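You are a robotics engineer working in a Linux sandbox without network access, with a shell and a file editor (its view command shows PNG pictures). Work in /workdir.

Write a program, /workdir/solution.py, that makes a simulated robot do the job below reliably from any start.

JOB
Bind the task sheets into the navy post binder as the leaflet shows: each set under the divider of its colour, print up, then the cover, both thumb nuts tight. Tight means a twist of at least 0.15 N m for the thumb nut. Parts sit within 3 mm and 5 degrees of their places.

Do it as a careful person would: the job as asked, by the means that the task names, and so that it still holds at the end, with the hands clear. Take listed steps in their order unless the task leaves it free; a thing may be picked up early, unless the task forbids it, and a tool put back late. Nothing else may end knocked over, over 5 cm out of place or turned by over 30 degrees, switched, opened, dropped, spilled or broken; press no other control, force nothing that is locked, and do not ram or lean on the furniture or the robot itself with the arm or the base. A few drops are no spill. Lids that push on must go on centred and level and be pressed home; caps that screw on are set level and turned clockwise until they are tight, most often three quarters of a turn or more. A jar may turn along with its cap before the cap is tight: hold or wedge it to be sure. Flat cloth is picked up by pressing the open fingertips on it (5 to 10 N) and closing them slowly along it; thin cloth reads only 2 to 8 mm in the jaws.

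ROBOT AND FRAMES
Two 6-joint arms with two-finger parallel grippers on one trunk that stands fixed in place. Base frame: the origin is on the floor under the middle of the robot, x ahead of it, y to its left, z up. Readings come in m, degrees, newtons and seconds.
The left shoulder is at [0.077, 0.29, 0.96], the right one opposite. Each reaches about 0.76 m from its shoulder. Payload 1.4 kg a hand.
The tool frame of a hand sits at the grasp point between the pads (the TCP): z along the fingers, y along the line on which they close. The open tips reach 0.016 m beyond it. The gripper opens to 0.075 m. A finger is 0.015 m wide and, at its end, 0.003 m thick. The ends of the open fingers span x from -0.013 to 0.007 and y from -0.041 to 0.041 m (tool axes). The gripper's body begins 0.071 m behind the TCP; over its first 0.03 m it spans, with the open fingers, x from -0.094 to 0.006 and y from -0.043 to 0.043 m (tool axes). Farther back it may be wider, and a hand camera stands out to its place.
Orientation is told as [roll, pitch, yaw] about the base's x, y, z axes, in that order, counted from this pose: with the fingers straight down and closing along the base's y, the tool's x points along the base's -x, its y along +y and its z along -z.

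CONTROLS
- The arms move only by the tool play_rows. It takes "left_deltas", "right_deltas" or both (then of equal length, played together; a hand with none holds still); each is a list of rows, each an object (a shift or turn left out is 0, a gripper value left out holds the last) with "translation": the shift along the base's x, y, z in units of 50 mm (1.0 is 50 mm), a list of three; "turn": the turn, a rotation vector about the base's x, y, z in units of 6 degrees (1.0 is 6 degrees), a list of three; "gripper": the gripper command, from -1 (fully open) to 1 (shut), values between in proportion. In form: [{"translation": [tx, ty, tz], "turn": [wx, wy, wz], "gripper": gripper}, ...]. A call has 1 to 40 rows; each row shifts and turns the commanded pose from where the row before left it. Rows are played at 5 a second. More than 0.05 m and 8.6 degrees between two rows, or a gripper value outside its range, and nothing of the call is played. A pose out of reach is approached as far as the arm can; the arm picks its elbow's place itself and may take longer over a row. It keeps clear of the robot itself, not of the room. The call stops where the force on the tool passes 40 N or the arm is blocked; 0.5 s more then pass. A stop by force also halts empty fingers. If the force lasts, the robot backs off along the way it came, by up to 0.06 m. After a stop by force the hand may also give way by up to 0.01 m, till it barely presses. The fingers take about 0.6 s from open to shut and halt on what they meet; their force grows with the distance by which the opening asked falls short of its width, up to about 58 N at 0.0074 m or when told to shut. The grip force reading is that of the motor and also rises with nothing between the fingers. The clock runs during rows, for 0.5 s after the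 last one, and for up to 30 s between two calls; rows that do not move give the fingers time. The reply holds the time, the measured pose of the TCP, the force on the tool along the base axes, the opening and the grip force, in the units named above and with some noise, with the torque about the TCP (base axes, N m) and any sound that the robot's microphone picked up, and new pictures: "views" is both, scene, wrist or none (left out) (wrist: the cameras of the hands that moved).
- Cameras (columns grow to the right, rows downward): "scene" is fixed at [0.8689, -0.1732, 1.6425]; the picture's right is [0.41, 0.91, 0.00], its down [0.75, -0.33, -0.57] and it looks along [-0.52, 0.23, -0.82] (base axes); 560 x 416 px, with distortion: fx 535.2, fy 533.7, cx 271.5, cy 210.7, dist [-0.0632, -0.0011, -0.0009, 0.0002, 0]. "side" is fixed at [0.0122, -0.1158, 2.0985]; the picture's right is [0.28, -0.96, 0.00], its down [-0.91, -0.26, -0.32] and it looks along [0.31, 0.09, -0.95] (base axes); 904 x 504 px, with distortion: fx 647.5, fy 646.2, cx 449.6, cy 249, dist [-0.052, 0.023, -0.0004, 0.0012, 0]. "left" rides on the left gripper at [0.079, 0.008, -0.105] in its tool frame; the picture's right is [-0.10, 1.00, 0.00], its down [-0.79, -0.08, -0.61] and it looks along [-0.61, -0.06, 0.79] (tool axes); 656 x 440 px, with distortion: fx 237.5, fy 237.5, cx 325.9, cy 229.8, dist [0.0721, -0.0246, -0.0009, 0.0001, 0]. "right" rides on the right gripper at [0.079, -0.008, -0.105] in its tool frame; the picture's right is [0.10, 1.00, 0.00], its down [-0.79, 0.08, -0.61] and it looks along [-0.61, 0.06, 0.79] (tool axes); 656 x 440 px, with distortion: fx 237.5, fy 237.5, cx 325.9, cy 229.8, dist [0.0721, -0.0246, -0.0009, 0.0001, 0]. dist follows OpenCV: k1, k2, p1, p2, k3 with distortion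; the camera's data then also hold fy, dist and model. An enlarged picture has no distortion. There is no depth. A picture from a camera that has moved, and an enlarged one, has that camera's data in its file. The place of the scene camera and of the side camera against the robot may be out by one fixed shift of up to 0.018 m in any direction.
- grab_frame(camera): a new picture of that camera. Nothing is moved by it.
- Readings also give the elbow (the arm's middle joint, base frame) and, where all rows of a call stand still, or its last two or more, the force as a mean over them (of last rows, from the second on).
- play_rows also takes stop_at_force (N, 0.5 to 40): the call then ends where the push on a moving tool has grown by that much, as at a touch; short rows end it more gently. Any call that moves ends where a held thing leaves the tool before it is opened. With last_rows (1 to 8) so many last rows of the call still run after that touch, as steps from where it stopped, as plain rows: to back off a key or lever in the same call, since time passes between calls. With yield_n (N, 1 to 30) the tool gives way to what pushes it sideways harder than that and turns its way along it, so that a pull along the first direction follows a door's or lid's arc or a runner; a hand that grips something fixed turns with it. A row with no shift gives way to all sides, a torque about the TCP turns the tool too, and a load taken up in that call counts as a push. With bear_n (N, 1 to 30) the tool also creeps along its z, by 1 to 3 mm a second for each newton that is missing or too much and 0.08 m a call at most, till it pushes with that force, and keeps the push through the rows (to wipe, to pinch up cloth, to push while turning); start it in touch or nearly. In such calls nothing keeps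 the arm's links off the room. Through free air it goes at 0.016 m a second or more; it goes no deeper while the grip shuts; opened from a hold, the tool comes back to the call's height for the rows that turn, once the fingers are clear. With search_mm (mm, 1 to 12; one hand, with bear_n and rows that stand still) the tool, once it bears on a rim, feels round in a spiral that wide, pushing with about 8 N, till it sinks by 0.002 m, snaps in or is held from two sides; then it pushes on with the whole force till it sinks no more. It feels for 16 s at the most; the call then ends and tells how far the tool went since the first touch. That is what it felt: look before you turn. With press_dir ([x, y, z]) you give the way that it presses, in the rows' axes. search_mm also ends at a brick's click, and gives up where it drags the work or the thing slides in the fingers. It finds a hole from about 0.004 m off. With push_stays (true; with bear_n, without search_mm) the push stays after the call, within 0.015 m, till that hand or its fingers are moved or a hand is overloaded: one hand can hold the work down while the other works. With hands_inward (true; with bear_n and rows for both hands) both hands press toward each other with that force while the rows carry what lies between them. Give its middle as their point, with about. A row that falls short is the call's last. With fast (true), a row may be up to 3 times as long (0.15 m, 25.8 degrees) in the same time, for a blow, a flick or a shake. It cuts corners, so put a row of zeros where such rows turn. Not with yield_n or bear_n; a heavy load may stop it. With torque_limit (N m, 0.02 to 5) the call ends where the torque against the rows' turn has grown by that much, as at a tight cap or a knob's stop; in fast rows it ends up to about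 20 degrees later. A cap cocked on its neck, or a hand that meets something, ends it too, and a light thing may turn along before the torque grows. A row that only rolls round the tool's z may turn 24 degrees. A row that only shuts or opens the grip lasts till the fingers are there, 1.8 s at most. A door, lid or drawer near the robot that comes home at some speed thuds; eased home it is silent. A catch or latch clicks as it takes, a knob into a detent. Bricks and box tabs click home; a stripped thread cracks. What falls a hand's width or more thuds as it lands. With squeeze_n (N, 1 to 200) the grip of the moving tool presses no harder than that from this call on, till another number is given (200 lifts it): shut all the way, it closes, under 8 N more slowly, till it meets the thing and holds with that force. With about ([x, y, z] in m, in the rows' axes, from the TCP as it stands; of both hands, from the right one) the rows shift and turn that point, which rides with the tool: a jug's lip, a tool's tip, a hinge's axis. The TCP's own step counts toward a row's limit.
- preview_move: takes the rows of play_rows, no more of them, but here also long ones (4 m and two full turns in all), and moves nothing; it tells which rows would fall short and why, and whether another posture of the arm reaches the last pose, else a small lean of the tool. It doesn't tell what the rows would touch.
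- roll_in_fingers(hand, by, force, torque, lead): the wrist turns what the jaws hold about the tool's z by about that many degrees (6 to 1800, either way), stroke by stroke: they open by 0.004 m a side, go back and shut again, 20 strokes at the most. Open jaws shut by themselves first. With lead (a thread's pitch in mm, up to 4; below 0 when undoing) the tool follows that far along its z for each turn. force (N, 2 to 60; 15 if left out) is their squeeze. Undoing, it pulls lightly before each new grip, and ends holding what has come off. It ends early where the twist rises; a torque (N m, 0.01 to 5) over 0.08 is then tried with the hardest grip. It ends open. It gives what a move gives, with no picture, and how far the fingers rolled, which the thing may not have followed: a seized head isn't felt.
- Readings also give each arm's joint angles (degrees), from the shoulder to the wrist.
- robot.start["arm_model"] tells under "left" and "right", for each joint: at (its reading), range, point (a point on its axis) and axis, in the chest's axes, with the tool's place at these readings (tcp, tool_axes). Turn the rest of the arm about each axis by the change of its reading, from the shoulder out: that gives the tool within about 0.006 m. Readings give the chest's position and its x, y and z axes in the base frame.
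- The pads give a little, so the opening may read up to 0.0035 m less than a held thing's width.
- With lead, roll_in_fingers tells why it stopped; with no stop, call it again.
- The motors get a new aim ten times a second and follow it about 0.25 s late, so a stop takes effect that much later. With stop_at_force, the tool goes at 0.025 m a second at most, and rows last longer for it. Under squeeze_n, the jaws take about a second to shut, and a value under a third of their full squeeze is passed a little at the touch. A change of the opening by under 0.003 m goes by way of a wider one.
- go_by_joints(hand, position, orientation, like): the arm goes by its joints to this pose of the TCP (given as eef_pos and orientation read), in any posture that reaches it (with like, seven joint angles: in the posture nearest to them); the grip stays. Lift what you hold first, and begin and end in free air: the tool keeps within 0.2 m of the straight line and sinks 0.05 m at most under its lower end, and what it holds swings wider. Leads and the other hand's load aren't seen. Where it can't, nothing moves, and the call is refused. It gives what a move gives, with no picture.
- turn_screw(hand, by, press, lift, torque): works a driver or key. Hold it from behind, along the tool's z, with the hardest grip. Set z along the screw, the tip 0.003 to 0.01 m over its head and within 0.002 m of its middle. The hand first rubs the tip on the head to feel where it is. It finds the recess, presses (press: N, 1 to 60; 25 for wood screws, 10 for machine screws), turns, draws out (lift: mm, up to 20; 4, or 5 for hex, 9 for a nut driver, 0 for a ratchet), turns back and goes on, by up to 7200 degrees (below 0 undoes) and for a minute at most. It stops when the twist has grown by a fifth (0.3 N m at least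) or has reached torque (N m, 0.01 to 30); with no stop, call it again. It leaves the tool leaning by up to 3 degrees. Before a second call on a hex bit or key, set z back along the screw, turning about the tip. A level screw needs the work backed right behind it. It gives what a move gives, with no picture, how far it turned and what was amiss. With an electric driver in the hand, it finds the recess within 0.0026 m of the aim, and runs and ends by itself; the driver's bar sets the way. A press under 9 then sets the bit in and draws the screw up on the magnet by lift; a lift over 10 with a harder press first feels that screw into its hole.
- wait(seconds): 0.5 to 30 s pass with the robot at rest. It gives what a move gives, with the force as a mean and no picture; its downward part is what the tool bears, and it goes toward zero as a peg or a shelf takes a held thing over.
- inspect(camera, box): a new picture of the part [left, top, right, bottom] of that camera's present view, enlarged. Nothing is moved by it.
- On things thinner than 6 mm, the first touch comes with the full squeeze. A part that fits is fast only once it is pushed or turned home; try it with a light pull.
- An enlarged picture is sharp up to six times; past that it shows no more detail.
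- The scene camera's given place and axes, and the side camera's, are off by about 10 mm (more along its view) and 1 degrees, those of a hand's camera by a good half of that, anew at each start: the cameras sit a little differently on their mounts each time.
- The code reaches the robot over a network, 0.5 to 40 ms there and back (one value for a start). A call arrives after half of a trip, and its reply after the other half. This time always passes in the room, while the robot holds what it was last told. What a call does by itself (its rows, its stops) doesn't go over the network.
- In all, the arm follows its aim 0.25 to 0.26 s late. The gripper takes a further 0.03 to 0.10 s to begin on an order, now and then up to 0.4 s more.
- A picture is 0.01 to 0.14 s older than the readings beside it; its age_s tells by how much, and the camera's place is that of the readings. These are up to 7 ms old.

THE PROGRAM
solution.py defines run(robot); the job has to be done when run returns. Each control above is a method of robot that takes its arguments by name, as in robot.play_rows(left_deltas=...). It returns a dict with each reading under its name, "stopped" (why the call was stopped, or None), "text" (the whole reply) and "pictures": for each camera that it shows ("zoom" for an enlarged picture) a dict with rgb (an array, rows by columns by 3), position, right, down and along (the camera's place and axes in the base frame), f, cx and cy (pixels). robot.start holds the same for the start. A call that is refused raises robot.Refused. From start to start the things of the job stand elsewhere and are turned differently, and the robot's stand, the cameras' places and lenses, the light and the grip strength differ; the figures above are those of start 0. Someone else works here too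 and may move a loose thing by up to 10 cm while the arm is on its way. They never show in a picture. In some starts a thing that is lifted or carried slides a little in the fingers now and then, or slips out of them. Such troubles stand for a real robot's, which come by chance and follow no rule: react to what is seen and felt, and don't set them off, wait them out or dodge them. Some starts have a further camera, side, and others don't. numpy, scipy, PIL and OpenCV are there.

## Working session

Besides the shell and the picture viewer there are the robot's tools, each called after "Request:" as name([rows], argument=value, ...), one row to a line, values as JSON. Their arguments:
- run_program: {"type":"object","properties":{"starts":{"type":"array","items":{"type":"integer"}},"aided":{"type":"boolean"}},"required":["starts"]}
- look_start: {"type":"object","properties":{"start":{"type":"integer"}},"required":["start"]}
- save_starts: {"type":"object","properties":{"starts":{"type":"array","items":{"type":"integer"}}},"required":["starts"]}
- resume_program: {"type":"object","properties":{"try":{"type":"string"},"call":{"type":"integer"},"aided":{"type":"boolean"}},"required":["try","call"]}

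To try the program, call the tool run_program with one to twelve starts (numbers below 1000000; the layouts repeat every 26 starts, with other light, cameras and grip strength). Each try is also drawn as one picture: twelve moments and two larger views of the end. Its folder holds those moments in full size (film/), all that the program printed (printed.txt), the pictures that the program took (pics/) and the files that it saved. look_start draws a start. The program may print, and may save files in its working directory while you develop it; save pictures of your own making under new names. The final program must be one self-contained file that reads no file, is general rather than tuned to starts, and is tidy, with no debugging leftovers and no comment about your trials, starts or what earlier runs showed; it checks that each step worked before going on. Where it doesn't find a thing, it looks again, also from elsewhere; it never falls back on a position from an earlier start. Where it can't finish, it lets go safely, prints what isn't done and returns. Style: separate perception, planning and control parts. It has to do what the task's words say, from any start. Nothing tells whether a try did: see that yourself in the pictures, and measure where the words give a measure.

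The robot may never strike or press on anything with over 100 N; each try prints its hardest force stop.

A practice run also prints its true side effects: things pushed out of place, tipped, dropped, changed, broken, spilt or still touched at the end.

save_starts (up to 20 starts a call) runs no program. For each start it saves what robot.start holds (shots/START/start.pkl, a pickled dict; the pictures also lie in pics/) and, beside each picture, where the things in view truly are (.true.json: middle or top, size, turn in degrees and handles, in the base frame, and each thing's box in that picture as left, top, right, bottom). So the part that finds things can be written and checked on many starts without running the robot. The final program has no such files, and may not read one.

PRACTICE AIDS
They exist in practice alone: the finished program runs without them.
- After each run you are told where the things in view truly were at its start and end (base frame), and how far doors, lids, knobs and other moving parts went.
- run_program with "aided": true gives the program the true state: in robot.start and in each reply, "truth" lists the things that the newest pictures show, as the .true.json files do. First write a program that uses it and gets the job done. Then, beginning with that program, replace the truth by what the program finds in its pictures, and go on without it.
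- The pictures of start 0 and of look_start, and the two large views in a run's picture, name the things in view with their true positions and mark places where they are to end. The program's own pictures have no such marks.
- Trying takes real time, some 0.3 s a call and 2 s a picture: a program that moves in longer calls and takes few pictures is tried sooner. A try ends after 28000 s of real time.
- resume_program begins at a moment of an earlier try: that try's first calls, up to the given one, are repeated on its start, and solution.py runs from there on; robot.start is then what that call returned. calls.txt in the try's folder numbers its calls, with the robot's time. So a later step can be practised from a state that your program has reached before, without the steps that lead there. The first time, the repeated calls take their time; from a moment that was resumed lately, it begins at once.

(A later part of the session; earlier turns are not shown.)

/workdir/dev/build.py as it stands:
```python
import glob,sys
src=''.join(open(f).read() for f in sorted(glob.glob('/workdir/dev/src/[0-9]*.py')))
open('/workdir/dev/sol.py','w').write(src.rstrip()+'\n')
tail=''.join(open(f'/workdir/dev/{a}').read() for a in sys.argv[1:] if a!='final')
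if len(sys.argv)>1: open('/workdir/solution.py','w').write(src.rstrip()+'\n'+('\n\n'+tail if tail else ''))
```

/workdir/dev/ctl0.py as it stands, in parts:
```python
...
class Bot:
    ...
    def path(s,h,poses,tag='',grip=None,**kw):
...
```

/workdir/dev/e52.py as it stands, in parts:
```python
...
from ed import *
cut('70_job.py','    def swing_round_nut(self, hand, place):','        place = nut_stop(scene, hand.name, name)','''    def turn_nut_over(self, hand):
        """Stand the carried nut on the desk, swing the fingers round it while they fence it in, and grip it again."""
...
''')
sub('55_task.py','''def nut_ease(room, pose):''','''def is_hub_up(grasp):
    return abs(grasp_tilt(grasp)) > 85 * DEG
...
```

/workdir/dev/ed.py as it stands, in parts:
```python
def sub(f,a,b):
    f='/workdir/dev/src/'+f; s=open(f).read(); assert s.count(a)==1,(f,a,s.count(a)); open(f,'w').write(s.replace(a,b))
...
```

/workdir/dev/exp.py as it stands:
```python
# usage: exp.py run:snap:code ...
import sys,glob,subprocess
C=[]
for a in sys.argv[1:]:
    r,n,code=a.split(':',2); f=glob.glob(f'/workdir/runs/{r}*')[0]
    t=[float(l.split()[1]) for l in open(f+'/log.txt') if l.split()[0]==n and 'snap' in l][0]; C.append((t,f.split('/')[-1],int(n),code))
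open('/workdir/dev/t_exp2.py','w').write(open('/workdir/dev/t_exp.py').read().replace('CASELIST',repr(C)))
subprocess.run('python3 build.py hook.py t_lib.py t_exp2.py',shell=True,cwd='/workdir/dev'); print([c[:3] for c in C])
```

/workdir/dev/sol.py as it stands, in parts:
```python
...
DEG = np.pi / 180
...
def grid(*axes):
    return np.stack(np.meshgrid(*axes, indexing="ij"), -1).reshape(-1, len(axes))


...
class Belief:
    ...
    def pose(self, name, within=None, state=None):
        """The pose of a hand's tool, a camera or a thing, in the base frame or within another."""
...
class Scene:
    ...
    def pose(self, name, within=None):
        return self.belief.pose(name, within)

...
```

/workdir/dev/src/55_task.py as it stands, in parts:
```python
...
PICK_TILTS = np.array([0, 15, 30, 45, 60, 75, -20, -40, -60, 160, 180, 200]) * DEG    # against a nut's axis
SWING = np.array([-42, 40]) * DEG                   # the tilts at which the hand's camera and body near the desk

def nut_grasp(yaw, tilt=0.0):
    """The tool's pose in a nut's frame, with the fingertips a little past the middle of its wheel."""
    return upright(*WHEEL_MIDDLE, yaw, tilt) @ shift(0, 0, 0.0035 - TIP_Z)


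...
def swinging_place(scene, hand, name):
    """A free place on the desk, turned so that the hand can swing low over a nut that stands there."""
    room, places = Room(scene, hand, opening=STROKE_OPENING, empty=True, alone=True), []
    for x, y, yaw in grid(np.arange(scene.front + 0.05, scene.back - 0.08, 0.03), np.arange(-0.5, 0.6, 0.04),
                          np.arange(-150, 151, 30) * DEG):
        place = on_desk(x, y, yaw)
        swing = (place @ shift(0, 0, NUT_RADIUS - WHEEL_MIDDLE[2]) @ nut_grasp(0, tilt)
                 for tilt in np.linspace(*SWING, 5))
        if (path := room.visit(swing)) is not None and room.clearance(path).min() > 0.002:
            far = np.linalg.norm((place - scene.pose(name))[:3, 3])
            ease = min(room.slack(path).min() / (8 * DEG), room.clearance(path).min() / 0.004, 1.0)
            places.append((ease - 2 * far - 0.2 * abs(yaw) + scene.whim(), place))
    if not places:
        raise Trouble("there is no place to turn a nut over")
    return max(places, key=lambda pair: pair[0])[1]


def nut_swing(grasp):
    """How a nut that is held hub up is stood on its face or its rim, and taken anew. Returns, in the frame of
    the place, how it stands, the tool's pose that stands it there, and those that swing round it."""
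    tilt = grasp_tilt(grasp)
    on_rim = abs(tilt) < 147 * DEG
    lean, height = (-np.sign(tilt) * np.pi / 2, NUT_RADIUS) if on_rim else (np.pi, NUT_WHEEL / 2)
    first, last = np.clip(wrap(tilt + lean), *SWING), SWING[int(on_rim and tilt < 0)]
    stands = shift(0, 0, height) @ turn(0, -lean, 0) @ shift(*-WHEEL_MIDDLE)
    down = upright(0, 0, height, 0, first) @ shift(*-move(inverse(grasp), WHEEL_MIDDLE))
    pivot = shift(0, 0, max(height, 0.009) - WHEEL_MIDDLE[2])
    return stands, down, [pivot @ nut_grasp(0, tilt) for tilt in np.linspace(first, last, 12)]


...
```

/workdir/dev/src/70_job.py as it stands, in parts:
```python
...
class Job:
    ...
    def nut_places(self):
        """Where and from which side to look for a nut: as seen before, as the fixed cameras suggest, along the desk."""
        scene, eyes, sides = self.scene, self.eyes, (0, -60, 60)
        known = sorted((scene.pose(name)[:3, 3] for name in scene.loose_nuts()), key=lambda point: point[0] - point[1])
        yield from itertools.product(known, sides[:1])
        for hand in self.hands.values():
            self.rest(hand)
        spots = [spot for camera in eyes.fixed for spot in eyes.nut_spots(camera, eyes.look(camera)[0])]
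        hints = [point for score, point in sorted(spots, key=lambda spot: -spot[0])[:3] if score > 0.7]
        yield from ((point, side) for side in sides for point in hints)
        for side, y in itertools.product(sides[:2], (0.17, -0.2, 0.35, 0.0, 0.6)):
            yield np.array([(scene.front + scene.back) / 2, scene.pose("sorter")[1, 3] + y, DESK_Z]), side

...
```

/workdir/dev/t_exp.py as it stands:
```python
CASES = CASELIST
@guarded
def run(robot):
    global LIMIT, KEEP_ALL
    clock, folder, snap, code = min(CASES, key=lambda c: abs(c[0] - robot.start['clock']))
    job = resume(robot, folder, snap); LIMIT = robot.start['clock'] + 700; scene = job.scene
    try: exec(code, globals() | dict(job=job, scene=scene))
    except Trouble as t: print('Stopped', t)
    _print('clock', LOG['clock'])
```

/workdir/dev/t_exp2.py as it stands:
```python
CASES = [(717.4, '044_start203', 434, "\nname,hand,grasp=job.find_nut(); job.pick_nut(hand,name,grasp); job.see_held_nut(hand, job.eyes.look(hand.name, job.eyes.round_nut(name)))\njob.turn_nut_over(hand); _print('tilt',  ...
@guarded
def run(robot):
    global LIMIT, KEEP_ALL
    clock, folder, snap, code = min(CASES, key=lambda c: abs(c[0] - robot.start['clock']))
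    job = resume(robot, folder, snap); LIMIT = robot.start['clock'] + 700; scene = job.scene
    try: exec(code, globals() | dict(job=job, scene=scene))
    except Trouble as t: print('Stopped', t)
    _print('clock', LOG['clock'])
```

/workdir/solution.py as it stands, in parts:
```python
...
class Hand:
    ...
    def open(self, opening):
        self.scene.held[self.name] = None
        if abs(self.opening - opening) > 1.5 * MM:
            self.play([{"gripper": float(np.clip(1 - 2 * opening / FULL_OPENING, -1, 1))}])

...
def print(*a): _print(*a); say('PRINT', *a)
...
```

View /workdir/out/a.jpg

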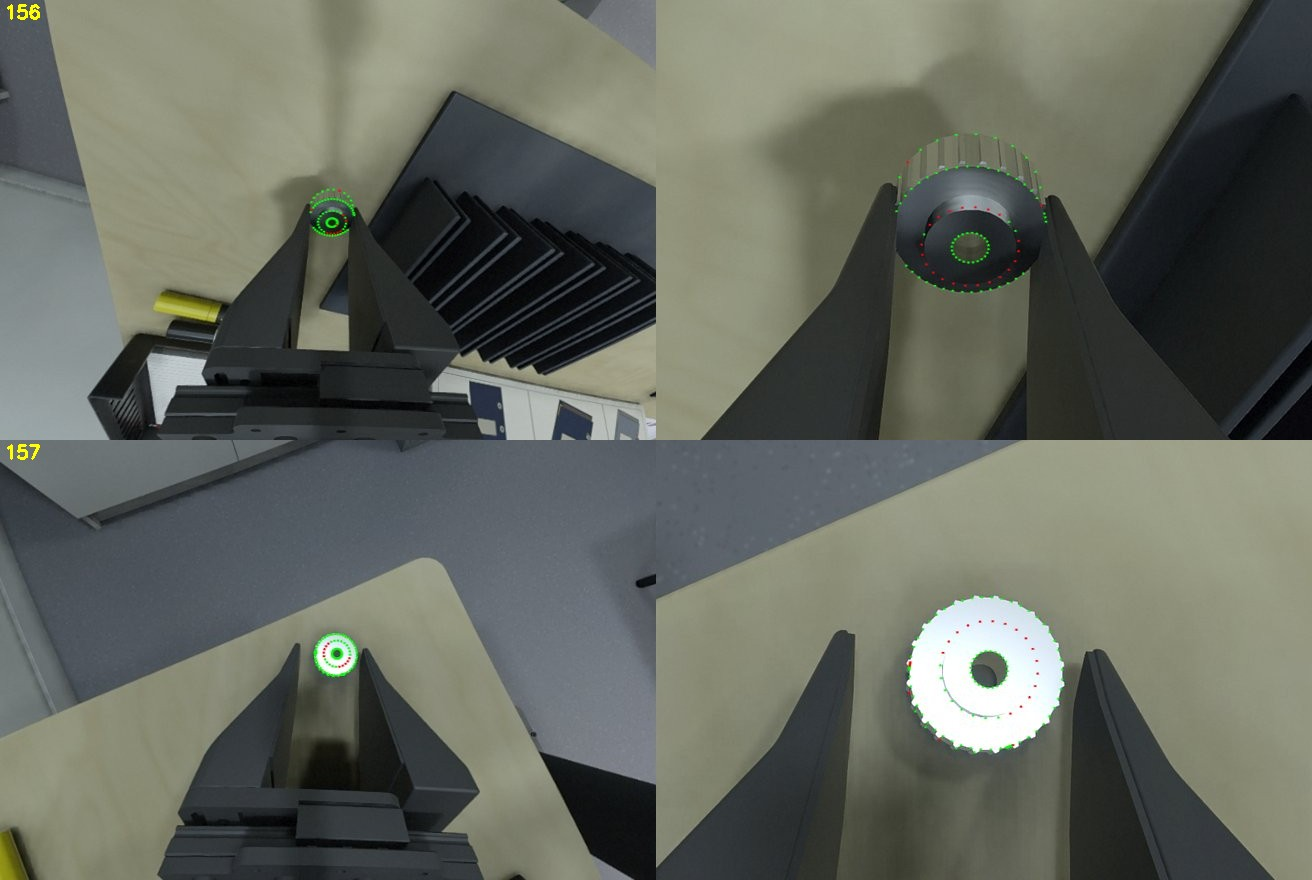

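```bash
cd /workdir/dev; export OMP_NUM_THREADS=1 OPENBLAS_NUM_THREADS=1; python3 exp.py "044_start203:434:
job.rest(job.left); hand=job.right; hand.open(STROKE_OPENING); place=on_desk(0.40,-0.50,60*DEG)
def T(t,h): return place@shift(0,0,h-0.002)@nut_grasp(0,t*DEG)
hand.go_to(T(-20,0.07)); scene.nuts.remove('thumb nut 2')
for t,h in ((-20,0.012),(-30,0.010),(-34,0.010),(-37,0.010),(-40,0.010),(-43,0.010),(-43,0.02),(-20,0.012),(20,0.0125),(34,0.0125),(38,0.0125),(41,0.0125),(44,0.0125),(44,0.025)):
    hand.slide(T(t,h)); hand.slide(T(t,h)); _print(t,h,LOG['reply']['right_ft_force'],LOG['reply']['right_wrist_torque'],fmt(inverse(T(t,h))@hand.pose), round(hand.room().clearance(hand.room().here)*1e3,1))
    if t in(-40,41): job.eyes.robot.grab_frame(camera='scene')
"
```

```text
[(717.4, '044_start203', 434)]
```

Request:
resume_program(try="044_start203", call=434)

```text
start 203: the program ran to its end; ended at 738 s after 16 calls; force stops 0; side effects: binder nut0 is still touched; picture: runs/047_start203/film.png
truly, at the start (base frame, m): navy post binder middle [0.471, 0.121, 0.767], turned -56.0 degrees; yellow task sheet set middle [0.47, -0.223, 0.83], turned -96.0 degrees; yellow divider middle [0.47, -0.315, 0.837], turned 90.0 degrees; pink task sheet set middle [0.47, -0.285, 0.83], turned -96.0 degrees; pink divider middle [0.47, -0.129, 0.837], turned 90.0 degrees; blue task sheet set middle [0.47, -0.161, 0.83], turned -96.0 degrees; blue divider middle [0.47, -0.253, 0.837], turned 90.0 degrees; navy binder cover middle [0.47, -0.192, 0.841], turned -95.0 degrees; thumb nut middle [0.442, -0.414, 0.757], turned 56.0 degrees; thumb nut middle [0.361, -0.056, 0.758], turned -74.0 degrees; desk sorter middle [0.47, -0.2, 0.776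], turned -90.0 degrees; glue stick cap middle [0.64, -0.24, 0.831], turned -90.0 degrees; glue stick middle [0.64, -0.24, 0.793], turned -90.0 degrees; highlighter middle [0.612, -0.413, 0.759], turned 177.0 degrees; highlighter cap middle [0.609, -0.461, 0.759], turned 178.0 degrees; marker pen middle [0.652, -0.403, 0.759], turned 3.0 degrees
truly, at the end (base frame, m): navy post binder middle [0.479, 0.296, 0.767], turned -74.0 degrees; yellow task sheet set middle [0.477, 0.3, 0.756], turned -74.0 degrees; yellow divider middle [0.479, 0.294, 0.759], turned -74.0 degrees; pink task sheet set middle [0.477, 0.301, 0.763], turned -74.0 degrees; blue task sheet set middle [0.478, 0.3, 0.769], turned -74.0 degrees; blue divider middle [0.479, 0.294, 0.772], turned -74.0 degrees; navy binder cover middle [0.479, 0.296, 0.775], turned -74.0 degrees; thumb nut middle [0.437, -0.378, 0.757], turned 117.0 degrees; thumb nut middle [0.5, 0.372, 0.783], turned 49.0 degrees; highlighter cap middle [0.609, -0.461, 0.759], turned 178.0 degrees; highlighter middle [0.612, -0.413, 0.759], turned 177.0 degrees; marker pen cap middle [0.654, -0.451, 0.759], turned 2.0 degrees; marker pen middle [0.652, -0.403, 0.759], turned 3.0 degrees; desk sorter middle [0.47, -0.2, 0.776], turned -90.0 degrees; glue stick middle [0.64, -0.24, 0.793], turned -90.0 degrees; glue stick cap middle [0.64, -0.24, 0.831], turned -90.0 degrees
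-20 0.012 [-7.1, 0.6, 1.8] [0.08, -0.04, 0.02] [-0.8 -0.2  0.8 -0.1  0.  -0.3] 5.1
-30 0.01 [-4.7, -0.6, 2.8] [0.14, -0.05, 0.03] [-0.4  0.2  0.2 -0.   0.1 -0.1] 2.8
-34 0.01 [1.3, -2.1, 4.6] [0.46, -0.14, -0.01] [ 1.7  0.2 -0.8 -0.1  0.5 -0.2] 4.4
-37 0.01 [0.5, -2.8, 12.9] [1.4, -0.38, -0.07] [ 4.2 -0.7 -3.1  0.1  1.3 -0.6] 7.5
-40 0.01 [0.5, -0.4, 28.3] [3.02, -1.15, -0.18] [ 6.3  1.5 -3.3 -0.7  1.4 -1.5] 8.5
Stopped the right hand was held up
clock 738.1
```

```bash
cd /workdir/dev; export OMP_NUM_THREADS=1 OPENBLAS_NUM_THREADS=1; cat > e53.py <<'EOF'
import sys; sys.path.insert(0,'/workdir/dev')
from ed import *
sub('55_task.py',"SWING = np.array([-42, 40]) * DEG                   # the tilts at which the hand's camera and body near the desk",
"SWING = np.array([-33, 46]) * DEG                   # the tilts at which the hand's body and camera near the desk")
sub('55_task.py','''    for x, y, yaw in grid(np.arange(scene.front + 0.05, scene.back - 0.08, 0.03), np.arange(-0.5, 0.6, 0.04),
                          np.arange(-150, 151, 30) * DEG):
''','''    for x, y, yaw in grid(np.arange(scene.front + 0.05, scene.back - 0.08, 0.04),
                          scene.pose("sorter")[1, 3] + np.arange(-0.24, 0.55, 0.04), np.arange(-120, 121, 30) * DEG):
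''')
sub('55_task.py','on_rim = abs(tilt) < 147 * DEG','on_rim = abs(tilt - SWING.mean()) < 146 * DEG')
EOF
python3 e53.py; python3 exp.py "044_start203:434:
forces(job,'right')
name,hand,grasp=job.find_nut(); job.pick_nut(hand,name,grasp); job.see_held_nut(hand, job.eyes.look(hand.name, job.eyes.round_nut(name)))
job.turn_nut_over(hand); _print('tilt', grasp_tilt(scene.pose(hand.name,name))/DEG)
place=swinging_place(scene,hand.name,name); g=scene.pose(hand.name,name)
down=upright(0,0,NUT_RADIUS,0,max(grasp_tilt(g)-np.pi/2,SWING[0]))@shift(*-move(inverse(g),WHEEL_MIDDLE))
hand.go_to(shift(0,0,0.03)@place@down); hand.slide(shift(0,0,0.008)@place@down); hand.settle(shift(0,0,-0.001)@place@down); hand.open(NUT_OPENING); job.belief.hang(name,None,spread(0.05,30*DEG)); hand.rise(0.05)
job.persist(job.fetch_nut, tries=2); _print(fmt(scene.pose('left', scene.held['left'])))"
```

```text
[(717.4, '044_start203', 434)]
```

Request:
resume_program(try="044_start203", call=434)

```text
start 203: the program ran to its end; ended at 980 s after 119 calls; force stops 0; side effects: none; picture: runs/048_start203/film.png
truly, at the start (base frame, m): navy post binder middle [0.471, 0.121, 0.767], turned -56.0 degrees; yellow task sheet set middle [0.47, -0.223, 0.83], turned -96.0 degrees; yellow divider middle [0.47, -0.315, 0.837], turned 90.0 degrees; pink task sheet set middle [0.47, -0.285, 0.83], turned -96.0 degrees; pink divider middle [0.47, -0.129, 0.837], turned 90.0 degrees; blue task sheet set middle [0.47, -0.161, 0.83], turned -96.0 degrees; blue divider middle [0.47, -0.253, 0.837], turned 90.0 degrees; navy binder cover middle [0.47, -0.192, 0.841], turned -95.0 degrees; thumb nut middle [0.442, -0.414, 0.757], turned 56.0 degrees; thumb nut middle [0.361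, -0.056, 0.758], turned -74.0 degrees; desk sorter middle [0.47, -0.2, 0.776], turned -90.0 degrees; glue stick cap middle [0.64, -0.24, 0.831], turned -90.0 degrees; glue stick middle [0.64, -0.24, 0.793], turned -90.0 degrees; highlighter middle [0.612, -0.413, 0.759], turned 177.0 degrees; highlighter cap middle [0.609, -0.461, 0.759], turned 178.0 degrees; marker pen middle [0.652, -0.403, 0.759], turned 3.0 degrees
truly, at the end (base frame, m): navy post binder middle [0.479, 0.296, 0.767], turned -74.0 degrees; yellow task sheet set middle [0.477, 0.3, 0.756], turned -74.0 degrees; yellow divider middle [0.479, 0.294, 0.759], turned -74.0 degrees; pink task sheet set middle [0.477, 0.301, 0.763], turned -74.0 degrees; navy binder cover middle [0.479, 0.296, 0.775], turned -74.0 degrees; thumb nut middle [0.379, -0.441, 0.761], turned 121.0 degrees; thumb nut middle [0.5, 0.372, 0.783], turned 49.0 degrees; desk sorter middle [0.47, -0.2, 0.776], turned -90.0 degrees; number 7 TASK UPDATE-labelled sheet middle [0.842, 0.434, 0.752], its own corners [[0.697, 0.543, 0.751], [0.691, 0.333, 0.751], [0.988, 0.325, 0.751], [0.994, 0.535, 0.752]], 100% lying open; number 2 ADMIN-labelled sheet middle [0.842, 0.452, 0.75], its own corners [[0.703, 0.57, 0.75], [0.685, 0.361, 0.75], [0.981, 0.335, 0.75], [0.999, 0.544, 0.75]], 100% lying open; highlighter cap middle [0.609, -0.461, 0.759], turned 178.0 degrees; highlighter middle [0.612, -0.413, 0.759], turned 177.0 degrees; number 5 HR-labelled sheet middle [0.874, 0.431, 0.751], its own corners [[0.744, 0.558, 0.751], [0.711, 0.35, 0.75], [1.004, 0.304, 0.751], [1.037, 0.511, 0.751]], 100% lying open; number 13 HR-labelled sheet middle [0.877, 0.437, 0.753], its own corners [[0.705, 0.494, 0.752], [0.766, 0.293, 0.75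], [1.05, 0.38, 0.751], [0.989, 0.58, 0.753]], 100% lying open; binder leaflet middle [0.73, 0.055, 0.883], turned -90.0 degrees; number 6 IT-labelled sheet middle [0.877, 0.5, 0.751], its own corners [[0.715, 0.583, 0.75], [0.744, 0.375, 0.751], [1.038, 0.416, 0.751], [1.009, 0.624, 0.751]], 100% lying open
truly, parts that move: stapler arm turns from 0 (shut) to 9 (open) degrees: -0 at the start, -0 to -0 on the way, -0 at the end
tilt 59.43831180100657
Trying again: no loose thumb nut is to be found within reach.
Stopped no loose thumb nut is to be found within reach
clock 973.3
```

```bash
cd /workdir/dev; grep -v "let_go\|nut_places\|> shut\|grip_nut\|= True $" ../runs/048_start203/log.txt | sed 's/ T \[.*open/ open/; s/grip [0-9.]* //' | awk '$1>=450' | cut -c1-110 | head -90
```

```text
 450  736.2  m156 right thumb nut 2: True 0.87 0.83 192 d [-1.  -0.  -0.2 -0.2 -0.1 -0. ]
 450  736.2  > turn_nut_over right
 451  745.2   play right 22 F [-1.1, 0.6, -0.3] open 0.0228 tip [ 380.5 -406.2  785.8]
 452  746.4   play right 3 F [0.0, 0.8, 2.9] open 0.0228 tip [ 379.2 -406.1  763.4]
 453  747.3   play right 2 F [-1.9, 1.8, 3.5] open 0.0228 tip [ 379.8 -406.   753. ]
 454  748.5   play right 1 F [-2.3, 0.9, 2.5] open 0.035 tip [ 380.2 -405.3  753.3]
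 455  752.0   play right 15 F [-3.6, 2.8, 2.2] open 0.035 tip [ 380.7 -402.9  756.5]
 457  752.0   m157 right thumb nut 2: True 0.86 0.85 224 d [ 0.3 -0.7  1.3  0.3 -0.1 -1.6]
 458  753.0   play right 1 F [-0.2, -0.4, 0.5] open 0.035 tip [ 379.9 -403.4  756.5]
 459  754.0     play right 1 F [-2.0, 1.9, 1.6] open 0.0232 tip [ 379.9 -403.   756.7]
 459  754.0     = True right 23.2 F 3
 460  755.1    play right 3 F [1.5, -1.1, -2.5] open 0.0232 tip [ 379.7 -402.7  793.5]
 462  755.1   m158 right thumb nut 2: True 0.86 0.83 156 d [ 0.3  0.2  0.1 -0.7  0.1  0. ]
 463  760.5   play right 20 F [-0.4, -0.9, 2.0] open 0.0228 tip [ 378.4 -401.6  794.6]
 464  762.0   play right 5 F [-1.9, 0.4, 2.1] open 0.0228 tip [ 379.8 -402.8  767.8]
 465  762.7   play right 1 F [-1.1, 0.3, 4.3] open 0.0228 tip [ 380.1 -403.   760.7]
 466  764.1   play right 1 F [-0.6, 0.1, 0.7] open 0.035 tip [ 380.3 -402.9  761.1]
 467  772.2   play right 38 F [-1.2, 2.2, 1.8] open 0.035 tip [ 380.2 -405.9  761.1]
 468  772.9   play right 1 F [-1.9, 2.1, 0.7] open 0.035 tip [ 379.6 -403.1  759.4]
 469  773.9     play right 1 F [0.1, 0.6, 1.9] open 0.0217 tip [ 380.  -402.3  759.6]
 469  773.9     = True right 21.7 F 2
 470  775.0    play right 3 F [2.6, -2.0, -2.8] open 0.0217 tip [ 379.2 -402.2  796.9]
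 472  775.0   m159 right thumb nut 2: True 0.82 0.81 162 d [ 2.6 -0.6 -3.  -0.2  2.4 -0. ]
 473  785.7  play right 24 F [2.9, -0.6, 0.7] open 0.0217 tip [ 383.  -442.5  794.6]
 474  786.8  play right 3 F [-4.5, 1.1, 1.2] open 0.0217 tip [ 378.8 -445.3  771.2]
 475  787.7  play right 2 F [-5.7, 1.7, 2.5] open 0.0217 tip [ 380.5 -445.2  760.2]
 476  788.4  play right 1 F [2.8, -1.2, -0.6] open 0.0217 tip [ 380.3 -445.4  759.4]
 477  789.2  play right 1 F [0.3, -0.9, -3.5] open 0.0217 tip [ 381.  -444.9  759.9]
 478  789.9  play right 1 F [-0.8, 0.7, -2.3] open 0.0217 tip [ 381.  -444.9  759.9]
 479  790.8  play right 1 F [0.8, 0.1, -2.7] open 0.0418 tip [ 380.5 -445.2  761.7]
 480  792.1  play right 4 F [0.4, -0.2, -2.5] open 0.0418 tip [ 380.2 -445.3  811.6]
 480  792.1  > fetch_nut
 480  792.1   > find_nut
 480  792.1    > look_at right [0.378, -0.447, 0.762]
 481  794.1     play right 7 F [5.7, -3.0, 0.6] open 0.0418 tip [ 366.9 -445.6  886. ]
 482  794.1    m160 right sorter: True 1.00 1.00 152 d [ 3.2 -0.9 -0.  -0.2 -0.3 -0.2]
 484  800.7    play right 9 F [2.8, -1.9, 3.0] open 0.0418 tip [ 308.5 -440.3 1016.5]
 486  800.7    > look_at left [0.49, -0.035, 0.75]
 487  806.8     play left 23 F [4.0, -5.4, 1.7] open 0.0346 tip [430.6 -39.  859.8]
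 488  806.8    m161 left sorter: True 1.00 1.00 140 d [ 4.3  4.8 -1.7  0.1  0.   0.8]
 489  812.5    play left 23 F [1.1, 1.1, -1.2] open 0.0346 tip [ 326.2  603.2 1013.1]
 489  812.5    > look_at right [0.49, -0.406, 0.75]
 490  815.8     play right 14 F [4.1, -1.4, 1.3] open 0.0418 tip [ 479.5 -403.9  874.3]
 491  815.8    m162 right sorter: True 1.00 1.00 179 d [ 0.7  0.5 -2.1 -0.1 -0.   0.1]
 492  819.8    play right 14 F [3.4, -1.5, 2.7] open 0.0418 tip [ 307.3 -440.1 1014.1]
 492  819.8    > look_at left [0.49, 0.144, 0.75]
 493  823.7     play left 17 F [-4.5, 2.8, 0.1] open 0.0346 tip [479.3 140.5 875.3]
 494  823.7    m163 left sorter: True 0.99 0.99 172 d [-4.5  0.9 -1.2 -0.1  0.4 -0.3]
 495  828.2    play left 17 F [2.9, 4.4, 3.6] open 0.0346 tip [ 326.6  599.3 1011.7]
 495  828.2    > look_at right [0.49, -0.206, 0.75]
 496  831.6     play right 14 F [3.2, 1.2, 1.9] open 0.0418 tip [ 478.7 -204.5  874.5]
 497  831.6    m164 right sorter: True 1.00 1.00 170 d [-0.3 -0.6 -1.8  0.   0.2 -0.1]
 498  835.5    play right 14 F [2.9, -2.2, 3.1] open 0.0418 tip [ 308.2 -440.8 1013.5]
 498  835.5    > look_at left [0.49, 0.394, 0.75]
 499  838.1     play left 10 F [-10.4, -2.4, -1.4] open 0.0346 tip [480.1 393.6 876. ]
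 500  838.1    m165 left sorter: False 0.00 0.00 0 d [0. 0. 0. 0. 0. 0.]
 502  838.1    > look_at left [0.49, -0.036, 0.75]
 503  848.4     play left 13 F [-7.5, 6.3, -1.8] open 0.0346 tip [469.3  -6.5 868.4]
 504  848.4    m166 left sorter: True 0.99 0.99 303 d [-2.  -2.1  0.4  0.3 -0.3  0.1]
 505  854.0    play left 22 F [4.5, 5.5, 2.3] open 0.0346 tip [ 328.1  598.7 1015.1]
 505  854.0    > look_at right [0.49, -0.406, 0.75]
 506  858.0     play right 17 F [2.3, -0.8, 2.3] open 0.0418 tip [ 485.5 -395.8  874.8]
 507  858.0    m167 right sorter: True 1.00 1.00 117 d [-0.7 -0.8 -0.   0.   0.   0.1]
 508  862.4    play right 17 F [-0.7, 2.2, -1.1] open 0.0418 tip [ 308.7 -440.  1013.5]
 508  862.4    > look_at left [0.49, 0.144, 0.75]
 509  866.4     play left 17 F [2.8, -1.2, 1.5] open 0.0346 tip [483.3 149.9 875.7]
 510  866.4    m168 left sorter: True 1.00 0.99 218 d [-2.2 -3.  -3.2  0.7 -0.2  0. ]
 511  870.8    play left 17 F [3.7, 5.3, 4.2] open 0.0346 tip [ 328.7  598.5 1012.9]
 511  870.8    > look_at right [0.49, -0.206, 0.75]
 512  876.0     play right 23 F [-8.7, -1.5, -0.8] open 0.0418 tip [ 484.3 -195.3  873.9]
 513  876.0    m169 right sorter: True 1.00 1.00 220 d [-1.5 -0.8 -1.5  0.3  0.4 -0.1]
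 514  881.8    play right 23 F [3.0, -1.2, 1.0] open 0.0418 tip [ 307.2 -439.7 1012.8]
 514  881.8    > look_at left [0.49, 0.394, 0.75]
 515  884.5     play left 11 F [-9.6, -0.7, -0.6] open 0.0346 tip [483.6 402.3 874.9]
 516  884.5    m170 left sorter: False 0.95 0.95 55 d [-4.2  1.6 -3.7  0.3  0.7  0. ]
 518  884.5    ! no loose thumb nut is to be found within reach
 518  884.5   ! no loose thumb nut is to be found within reach
 518  884.5  PRINT Trying again: no loose thumb nut is to be found within reach.
 518  884.5  > back_off
 518  884.5  > fetch_nut
 518  884.5   > find_nut
 519  894.5    play left 11 F [-2.5, -3.1, -3.1] open 0.0346 tip [ 328.   602.2 1013.6]
 521  894.5    > look_at left [0.49, -0.036, 0.75]
 522  900.3     play left 23 F [1.7, -1.7, 1.5] open 0.0346 tip [456.8 -24.  871.1]
 523  900.3    m171 left sorter: True 0.98 0.98 244 d [ 0.9  2.5 -0.2  0.3  0.   0.5]
 524  906.1    play left 23 F [4.7, 5.8, 2.7] open 0.0346 tip [ 325.6  599.6 1014.7]
 524  906.1    > look_at right [0.49, -0.406, 0.75]
 525  909.4     play right 14 F [-5.0, 0.8, 1.2] open 0.0418 tip [ 479.4 -404.1  873.4]
 526  909.4    m172 right sorter: True 1.00 1.00 179 d [ 0.3  0.4 -1.6 -0.  -0.   0.1]
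 527  913.3    play right 14 F [2.5, -1.4, 2.9] open 0.0418 tip [ 308.6 -440.5 1013.1]
```

```bash
cd /workdir/dev; export OMP_NUM_THREADS=1; grep -n "grab_frame\|inspect" ../runs/048_start203/calls.txt | awk '$1' | sed -n '/482/,$p' | head -14; cd ../runs/048_start203/pics; ls *.png | tr '\n' ' ' | cut -c1-900
```

```text
482:482 794.1 s grab_frame
483:483 794.6 s inspect
485:485 800.7 s grab_frame
486:486 801.2 s grab_frame
488:488 806.8 s grab_frame
491:491 815.8 s grab_frame
494:494 823.8 s grab_frame
497:497 831.6 s grab_frame
500:500 838.1 s grab_frame
501:501 838.6 s inspect
502:502 841.9 s inspect
504:504 848.5 s grab_frame
507:507 858.0 s grab_frame
510:510 866.4 s grab_frame
482_zoom.png 485_right.png 486_zoom.png 489_right.png 490_zoom.png 492_right.png 493_zoom.png 497_right.png 498_zoom.png 504_right.png 505_zoom.png 509_right.png 510_zoom.png 520_right.png 521_zoom.png 531_right.png 532_zoom.png 535_scene.png 536_side.png 538_left.png 541_right.png 544_left.png 547_right.png 550_left.png 551_zoom.png 552_zoom.png 555_left.png 558_right.png 561_left.png 564_right.png 567_left.png 568_zoom.png 569_zoom.png 572_scene.png 573_side.png 575_left.png 578_right.png 581_left.png 584_right.png 587_left.png 588_zoom.png 590_left.png 594_right.png 597_left.png 600_right.png 603_left.png 604_zoom.png 605_zoom.png 606_zoom.png 
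```

```bash
cd /workdir/runs/048_start203/pics; python3 - <<'EOF'
import cv2,numpy as np
fs=['531_right.png','532_zoom.png','541_right.png','558_right.png']
ims=[cv2.resize(cv2.imread(f),(560,376)) for f in fs]
cv2.imwrite('/workdir/out/a.jpg',np.vstack([np.hstack(ims[:2]),np.hstack(ims[2:])]))
EOF
```

```text
(no output)
```

View /workdir/out/a.jpg

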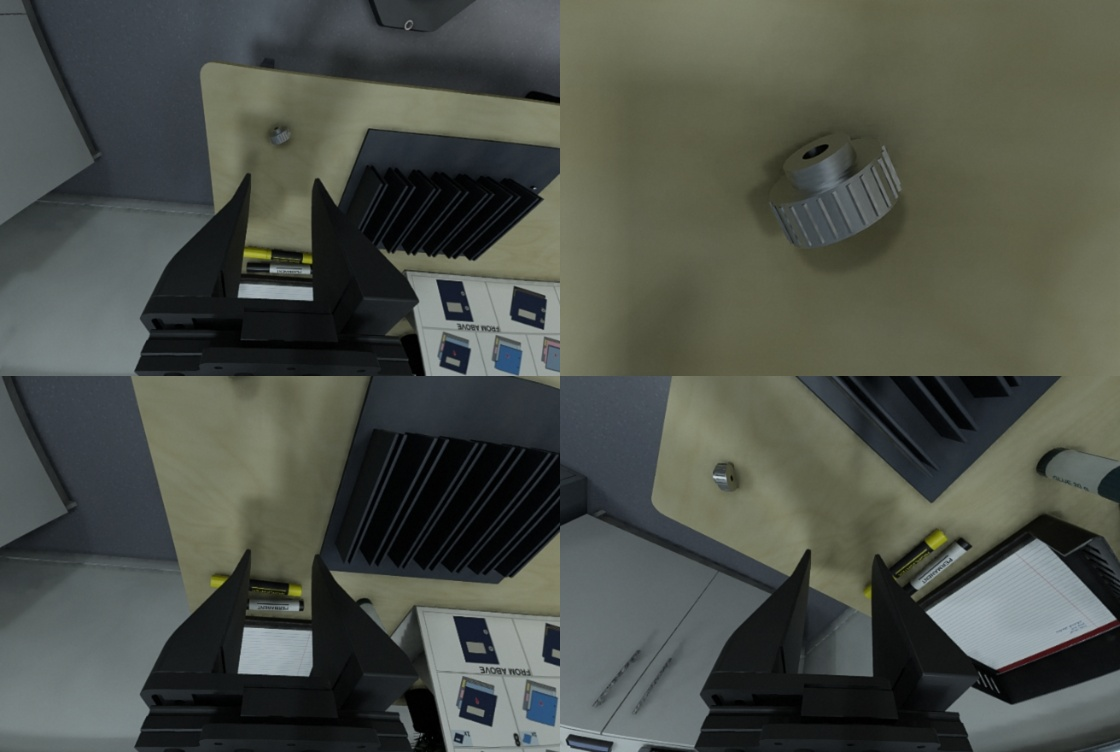

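```bash
cd /workdir/dev; export OMP_NUM_THREADS=1 OPENBLAS_NUM_THREADS=1; cp src_v11/40_search.py src/40_search.py; python3 exp.py "044_start203:434:
name,hand,grasp=job.find_nut(); job.pick_nut(hand,name,grasp); job.see_held_nut(hand, job.eyes.look(hand.name, job.eyes.round_nut(name)))
stands,down,_=nut_swing(scene.pose(hand.name,name)); place=on_desk(0.40,0.03,40*DEG)
hand.go_to(shift(0,0,0.03)@place@down); hand.slide(shift(0,0,0.008)@place@down); hand.settle(shift(0,0,-0.001)@place@down); hand.open(NUT_OPENING); job.belief.hang(name,None,spread(0.05,30*DEG)); hand.rise(0.05)
job.persist(job.fasten, 0, tries=3); job.finish()"
```

```text
[(717.4, '044_start203', 434)]
```

Request:
resume_program(try="044_start203", call=434)

```text
start 203: the program ran to its end; ended at 1065 s after 200 calls; force stops 0; side effects: none; picture: runs/049_start203/film.png
truly, at the start (base frame, m): navy post binder middle [0.471, 0.121, 0.767], turned -56.0 degrees; yellow task sheet set middle [0.47, -0.223, 0.83], turned -96.0 degrees; yellow divider middle [0.47, -0.315, 0.837], turned 90.0 degrees; pink task sheet set middle [0.47, -0.285, 0.83], turned -96.0 degrees; pink divider middle [0.47, -0.129, 0.837], turned 90.0 degrees; blue task sheet set middle [0.47, -0.161, 0.83], turned -96.0 degrees; blue divider middle [0.47, -0.253, 0.837], turned 90.0 degrees; navy binder cover middle [0.47, -0.192, 0.841], turned -95.0 degrees; thumb nut middle [0.442, -0.414, 0.757], turned 56.0 degrees; thumb nut middle [0.361, -0.056, 0.758], turned -74.0 degrees; desk sorter middle [0.47, -0.2, 0.776], turned -90.0 degrees; glue stick cap middle [0.64, -0.24, 0.831], turned -90.0 degrees; glue stick middle [0.64, -0.24, 0.793], turned -90.0 degrees; highlighter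 middle [0.612, -0.413, 0.759], turned 177.0 degrees; highlighter cap middle [0.609, -0.461, 0.759], turned 178.0 degrees; marker pen middle [0.652, -0.403, 0.759], turned 3.0 degrees
truly, at the end (base frame, m): navy post binder middle [0.476, 0.304, 0.767], turned -75.0 degrees; yellow task sheet set middle [0.474, 0.308, 0.756], turned -75.0 degrees; yellow divider middle [0.476, 0.301, 0.759], turned -75.0 degrees; pink task sheet set middle [0.474, 0.308, 0.763], turned -75.0 degrees; navy binder cover middle [0.476, 0.303, 0.775], turned -75.0 degrees; thumb nut middle [0.42, 0.358, 0.783], turned 9.0 degrees; thumb nut middle [0.498, 0.379, 0.783], turned 48.0 degrees; desk sorter middle [0.47, -0.2, 0.776], turned -90.0 degrees; highlighter cap middle [0.609, -0.461, 0.759], turned 178.0 degrees; highlighter middle [0.612, -0.413, 0.759], turned 177.0 degrees; glue stick cap middle [0.64, -0.24, 0.831], turned -90.0 degrees; marker pen middle [0.652, -0.403, 0.759], turned 3.0 degrees; marker pen cap middle [0.654, -0.451, 0.759], turned 2.0 degrees
truly, parts that move: stapler arm turns from 0 (shut) to 9 (open) degrees: -0 at the start, -0 to -0 on the way, -0 at the end
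clock 1065.0
```

```bash
cd /workdir/dev; grep -v "let_go\|nut_places\|> shut\|grip_nut\|= True $" ../runs/049_start203/log.txt | awk '$1>=455{print} /seat_nut/{exit}' | cut -c1-110 | head -50; grep -c "> stroke" ../runs/049_start203/log.txt
```

```text
 459  746.3  snap fasten
 459  746.3  > fasten 0
 459  746.3   > fetch_nut
 459  746.3    > find_nut
 460  751.1     > look_at left [0.4, 0.029, 0.757]
 462  755.8     m157 left sorter: True 1.00 1.00 148 d [-0.3  3.8 -0.8  0.3  0.3  0.5]
 468  766.3     > look_at left [0.387, 0.031, 0.759]
 470  771.9     m158 left sorter: True 1.00 1.00 148 d [ 0.2  3.3 -1.8  0.3  0.2  0.4]
 471  771.9     found thumb nut 2 [402.2  28.9 756.9] tilt 180
 471  771.9     = ('thumb nut 2', 'right', '.') 
 472  779.7    > pick_nut right thumb nut 2 .
 475  785.0     m159 right thumb nut 2: True 0.86 0.85 234 d [-1.9  1.5  0.5  0.  -1.1  0.3]
 478  786.6     m160 right thumb nut 2: True 0.88 0.86 236 d [-2.  -1.2  0.2  0.4 -0.2 -0.2]
 481  789.6       = True right 22.8 F 7
 484  790.7    m161 right thumb nut 2: True 0.89 0.88 194 d [-0.2 -0.5  0.5 -0.4 -0.4 -0. ]
 484  790.7    > set_down_nut right
 484  790.7     > turn_nut_over right
 492  802.1      m162 right thumb nut 2: True 0.87 0.85 224 d [ 2.4 -0.3  0.5  0.6  0.3 -1. ]
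 496  805.4        = True right 23.2 F 4
 499  806.5      m163 right thumb nut 2: True 0.89 0.86 162 d [ 0.4  0.5  0.3 -0.6  0.1 -0. ]
 509  827.1        = True right 21.7 F 6
 512  828.0      m164 right thumb nut 2: True 0.75 0.73 154 d [ 0.1  1.  -1.8  0.7  1.6  0. ]
 514  834.5     m165 right thumb nut 2: True 0.92 0.92 79 d [ 1.  -0.2 -0.2 -0.2  0.2 -0. ]
 518  839.9    > find_nut
 519  845.0     > look_at left [0.394, -0.002, 0.757]
 521  849.8     m166 left sorter: True 1.00 0.99 156 d [-0.6  4.3  0.4  0.   0.6  0.4]
 522  849.8     found thumb nut 2 [392.6   0.3 754.9] tilt 0
 522  849.8     = ('thumb nut 2', 'left', '.') 
 522  849.8    > pick_nut left thumb nut 2 .
 526  856.2     m167 left thumb nut 2: True 0.93 0.93 196 d [-1.9 -1.2  3.8 -0.3  0.1 -0.2]
 529  857.8     m168 left thumb nut 2: True 0.91 0.90 196 d [-0.2  0.2  0.7 -0.   0.1 -0. ]
 531  860.4       = True left 23.6 F 2
 534  861.7    m169 left thumb nut 2: True 0.98 0.98 128 d [ 0.3 -0.3 -0.5 -0.3  0.4  0. ]
 534  861.7    = thumb nut 2 
 534  861.7   snap seat_nut
13
```

```bash
cd /workdir/dev; export OMP_NUM_THREADS=1 OPENBLAS_NUM_THREADS=1; cat > e54.py <<'EOF'
import sys; sys.path.insert(0,'/workdir/dev')
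from ed import *
sub('70_job.py','for side in sides for point in hints)','for side in sides for point in hints + known * bool(side))')
sub('55_task.py','''    """How a nut that is held hub up is stood on its face or its rim, and taken anew. Returns, in the frame of
    the place, how it stands, the tool's pose that stands it there, and those that swing round it."""
''','''    """A step toward turning a nut over that is held so: it is stood on its face or its rim and taken anew.

    Returns, in the frame of the place, how it stands, the tool's pose that stands it there and those round it.
    """
''')
sub('55_task.py','''[pivot @ nut_grasp(0, tilt) for tilt in np.linspace(first, last, 12)]''','''[pivot @ nut_grasp(0, angle) for angle in np.linspace(first, last, 12)]''')
EOF
python3 e54.py; awk 'length>120{print FILENAME": "FNR}' src/*.py; python3 unused.py; diff -r src_v11 src; python3 build.py final; python3 -m pyflakes /workdir/solution.py 2>&1 | head; python3 -c "
import sys; sys.path.insert(0,'/workdir'); import solution; print(solution.run)"; wc -l /workdir/solution.py; grep -n "open(\|pickle\|import os\|LOG\|say(" /workdir/solution.py | grep -v "hand.open\|taker.open\|giver.open\|def open"; rm -rf /workdir/__pycache__; cp -r src src_v12
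```

```text
set()
diff -r src_v11/55_task.py src/55_task.py
335a336,338
> WHEEL_MIDDLE = np.array([0, 0, (NUT_HEIGHT - NUT_WHEEL) / 2])
> PICK_TILTS = np.array([0, 15, 30, 45, 60, 75, -20, -40, -60, 160, 180, 200]) * DEG    # against a nut's axis
> SWING = np.array([-33, 46]) * DEG                   # the tilts at which the hand's body and camera near the desk
340c343,351
<     return upright(0, 0, (NUT_HEIGHT - NUT_WHEEL) / 2, yaw, tilt) @ shift(0, 0, 0.0035 - TIP_Z)
---
>     return upright(*WHEEL_MIDDLE, yaw, tilt) @ shift(0, 0, 0.0035 - TIP_Z)
> 
> 
> def grasp_tilt(grasp):
>     return np.arctan2(-grasp[2, 0], -grasp[2, 2])
> 
> 
> def is_hub_up(grasp):
>     return abs(grasp_tilt(grasp)) > 85 * DEG
363c374
<         for yaw, tilt in grid(np.arange(0, 360, 15) * DEG, np.array([0, 15, 30, 45, 60, 75, -20, -40, -60]) * DEG):
---
>         for yaw, tilt in grid(np.arange(0, 360, 15) * DEG, PICK_TILTS):
382c393
<     tilt = np.arcsin(-grasp[2, 0])
---
>     tilt = grasp_tilt(grasp)
406a418,449
> 
> 
> def swinging_place(scene, hand, name):
>     """A free place on the desk, turned so that the hand can swing low over a nut that stands there."""
>     room, places = Room(scene, hand, opening=STROKE_OPENING, empty=True, alone=True), []
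>     for x, y, yaw in grid(np.arange(scene.front + 0.05, scene.back - 0.08, 0.04),
>                           scene.pose("sorter")[1, 3] + np.arange(-0.24, 0.55, 0.04), np.arange(-120, 121, 30) * DEG):
>         place = on_desk(x, y, yaw)
>         swing = (place @ shift(0, 0, NUT_RADIUS - WHEEL_MIDDLE[2]) @ nut_grasp(0, tilt)
>                  for tilt in np.linspace(*SWING, 5))
>         if (path := room.visit(swing)) is not None and room.clearance(path).min() > 0.002:
>             far = np.linalg.norm((place - scene.pose(name))[:3, 3])
>             ease = min(room.slack(path).min() / (8 * DEG), room.clearance(path).min() / 0.004, 1.0)
>             places.append((ease - 2 * far - 0.2 * abs(yaw) + scene.whim(), place))
>     if not places:
>         raise Trouble("there is no place to turn a nut over")
>     return max(places, key=lambda pair: pair[0])[1]
> 
> 
> def nut_swing(grasp):
>     """A step toward turning a nut over that is held so: it is stood on its face or its rim and taken anew.
> 
>     Returns, in the frame of the place, how it stands, the tool's pose that stands it there and those round it.
>     """
>     tilt = grasp_tilt(grasp)
>     on_rim = abs(tilt - SWING.mean()) < 146 * DEG
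>     lean, height = (-np.sign(tilt) * np.pi / 2, NUT_RADIUS) if on_rim else (np.pi, NUT_WHEEL / 2)
>     first, last = np.clip(wrap(tilt + lean), *SWING), SWING[int(on_rim and tilt < 0)]
>     stands = shift(0, 0, height) @ turn(0, -lean, 0) @ shift(*-WHEEL_MIDDLE)
>     down = upright(0, 0, height, 0, first) @ shift(*-move(inverse(grasp), WHEEL_MIDDLE))
>     pivot = shift(0, 0, max(height, 0.009) - WHEEL_MIDDLE[2])
>     return stands, down, [pivot @ nut_grasp(0, angle) for angle in np.linspace(first, last, 12)]
diff -r src_v11/70_job.py src/70_job.py
483,484c483,484
<             name = scene.held["left"] or self.fetch_nut()
<             self.seat_nut(name, post)
---
>             name = scene.held["left"]
>             self.seat_nut(name if name and fit_to_screw(scene.pose("left", name)) else self.fetch_nut(), post)
498c498
<         yield from ((point, side) for side in sides for point in hints)
---
>         yield from ((point, side) for side in sides for point in hints + known * bool(side))
524,525c524,525
<             if scene.held["right"]:
<                 self.set_down_nut(self.right)
---
>             for hand in self.hands.values():
>                 self.let_go(hand)
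546a547,550
>         self.grip_nut(hand, name, grasp)
>         return True
> 
>     def grip_nut(self, hand, name, grasp):
550c554
<         scene.held[hand.name] = name
---
>         self.scene.held[hand.name] = name
552d555
<         return True
561a565,586
>     def turn_nut_over(self, hand):
>         """Stand the carried nut on the desk, swing the fingers round it while they fence it in, and grip it again."""
>         scene, name = self.scene, self.scene.held[hand.name]
>         place = swinging_place(scene, hand.name, name)
>         for _ in range(3):
>             stands, down, swing = nut_swing(scene.pose(hand.name, name))
>             hand.go_to(shift(0, 0, 0.03) @ place @ down)
>             hand.slide(shift(0, 0, 0.008) @ place @ down)
>             hand.settle(shift(0, 0, -0.001) @ place @ down, within=1.5 * MM)
>             hand.open(STROKE_OPENING)
>             self.belief.place(name, place @ stands, spread(3 * MM, (4 * DEG, 4 * DEG, 0)))
>             hand.slide(*[shift(0, 0, 0.002) @ place @ pose for pose in swing], speed=0.08)
>             if stands[2, 2] < -0.5:     # on its rim it is seen from the side, where the knurling misleads
>                 self.eyes.nut(hand.name, name)
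>             seen = move(scene.pose(name), WHEEL_MIDDLE) - move(place @ stands, WHEEL_MIDDLE)
>             hand.settle(shift(*seen) @ place @ swing[-1], within=1 * MM)
>             self.grip_nut(hand, name, scene.pose(hand.name, name))
>             self.see_held_nut(hand, self.eyes.look(hand.name, self.eyes.round_nut(name)))
>             if not is_hub_up(scene.pose(hand.name, name)):
>                 return
>         raise Trouble("the thumb nut does not turn over")
> 
563a589,590
>         if is_hub_up(scene.pose(hand.name, name)):
>             self.turn_nut_over(hand)
python3.13: No module named pyflakes
<function run at 0x7fa6c319f380>
3025 /workdir/solution.py
```

```bash
cd /workdir/dev; cat > e55.py <<'EOF'
import sys; sys.path.insert(0,'/workdir/dev')
from ed import *
sub('70_job.py','''for side in sides for point in hints + known * bool(side))
''','''for side in sides for point in hints)
        yield from itertools.product(known, sides[1:])
''')
EOF
python3 e55.py; python3 build.py final; rm -rf src_v12; cp -r src src_v12; cp /workdir/solution.py final_v12.py; python3 -c "import ast;ast.parse(open('/workdir/solution.py').read())"; md5sum /workdir/solution.py; tail -12 /workdir/solution.py
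```

```text
13fde201e672b47a8b300dc371a05982  /workdir/solution.py
            self.belief.hang(name, None, spread(0.01, 10 * DEG))
            raise Trouble("the thumb nut is not on its post")


def run(robot):
    job = Job(robot)
    try:
        job.do()
    except (Trouble, robot.Refused) as trouble:
        print(f"Stopped: {trouble}.")
    job.finish()
    print("Not done: " + "; ".join(job.undone()) + "." if job.undone() else "The binder is complete.")
```

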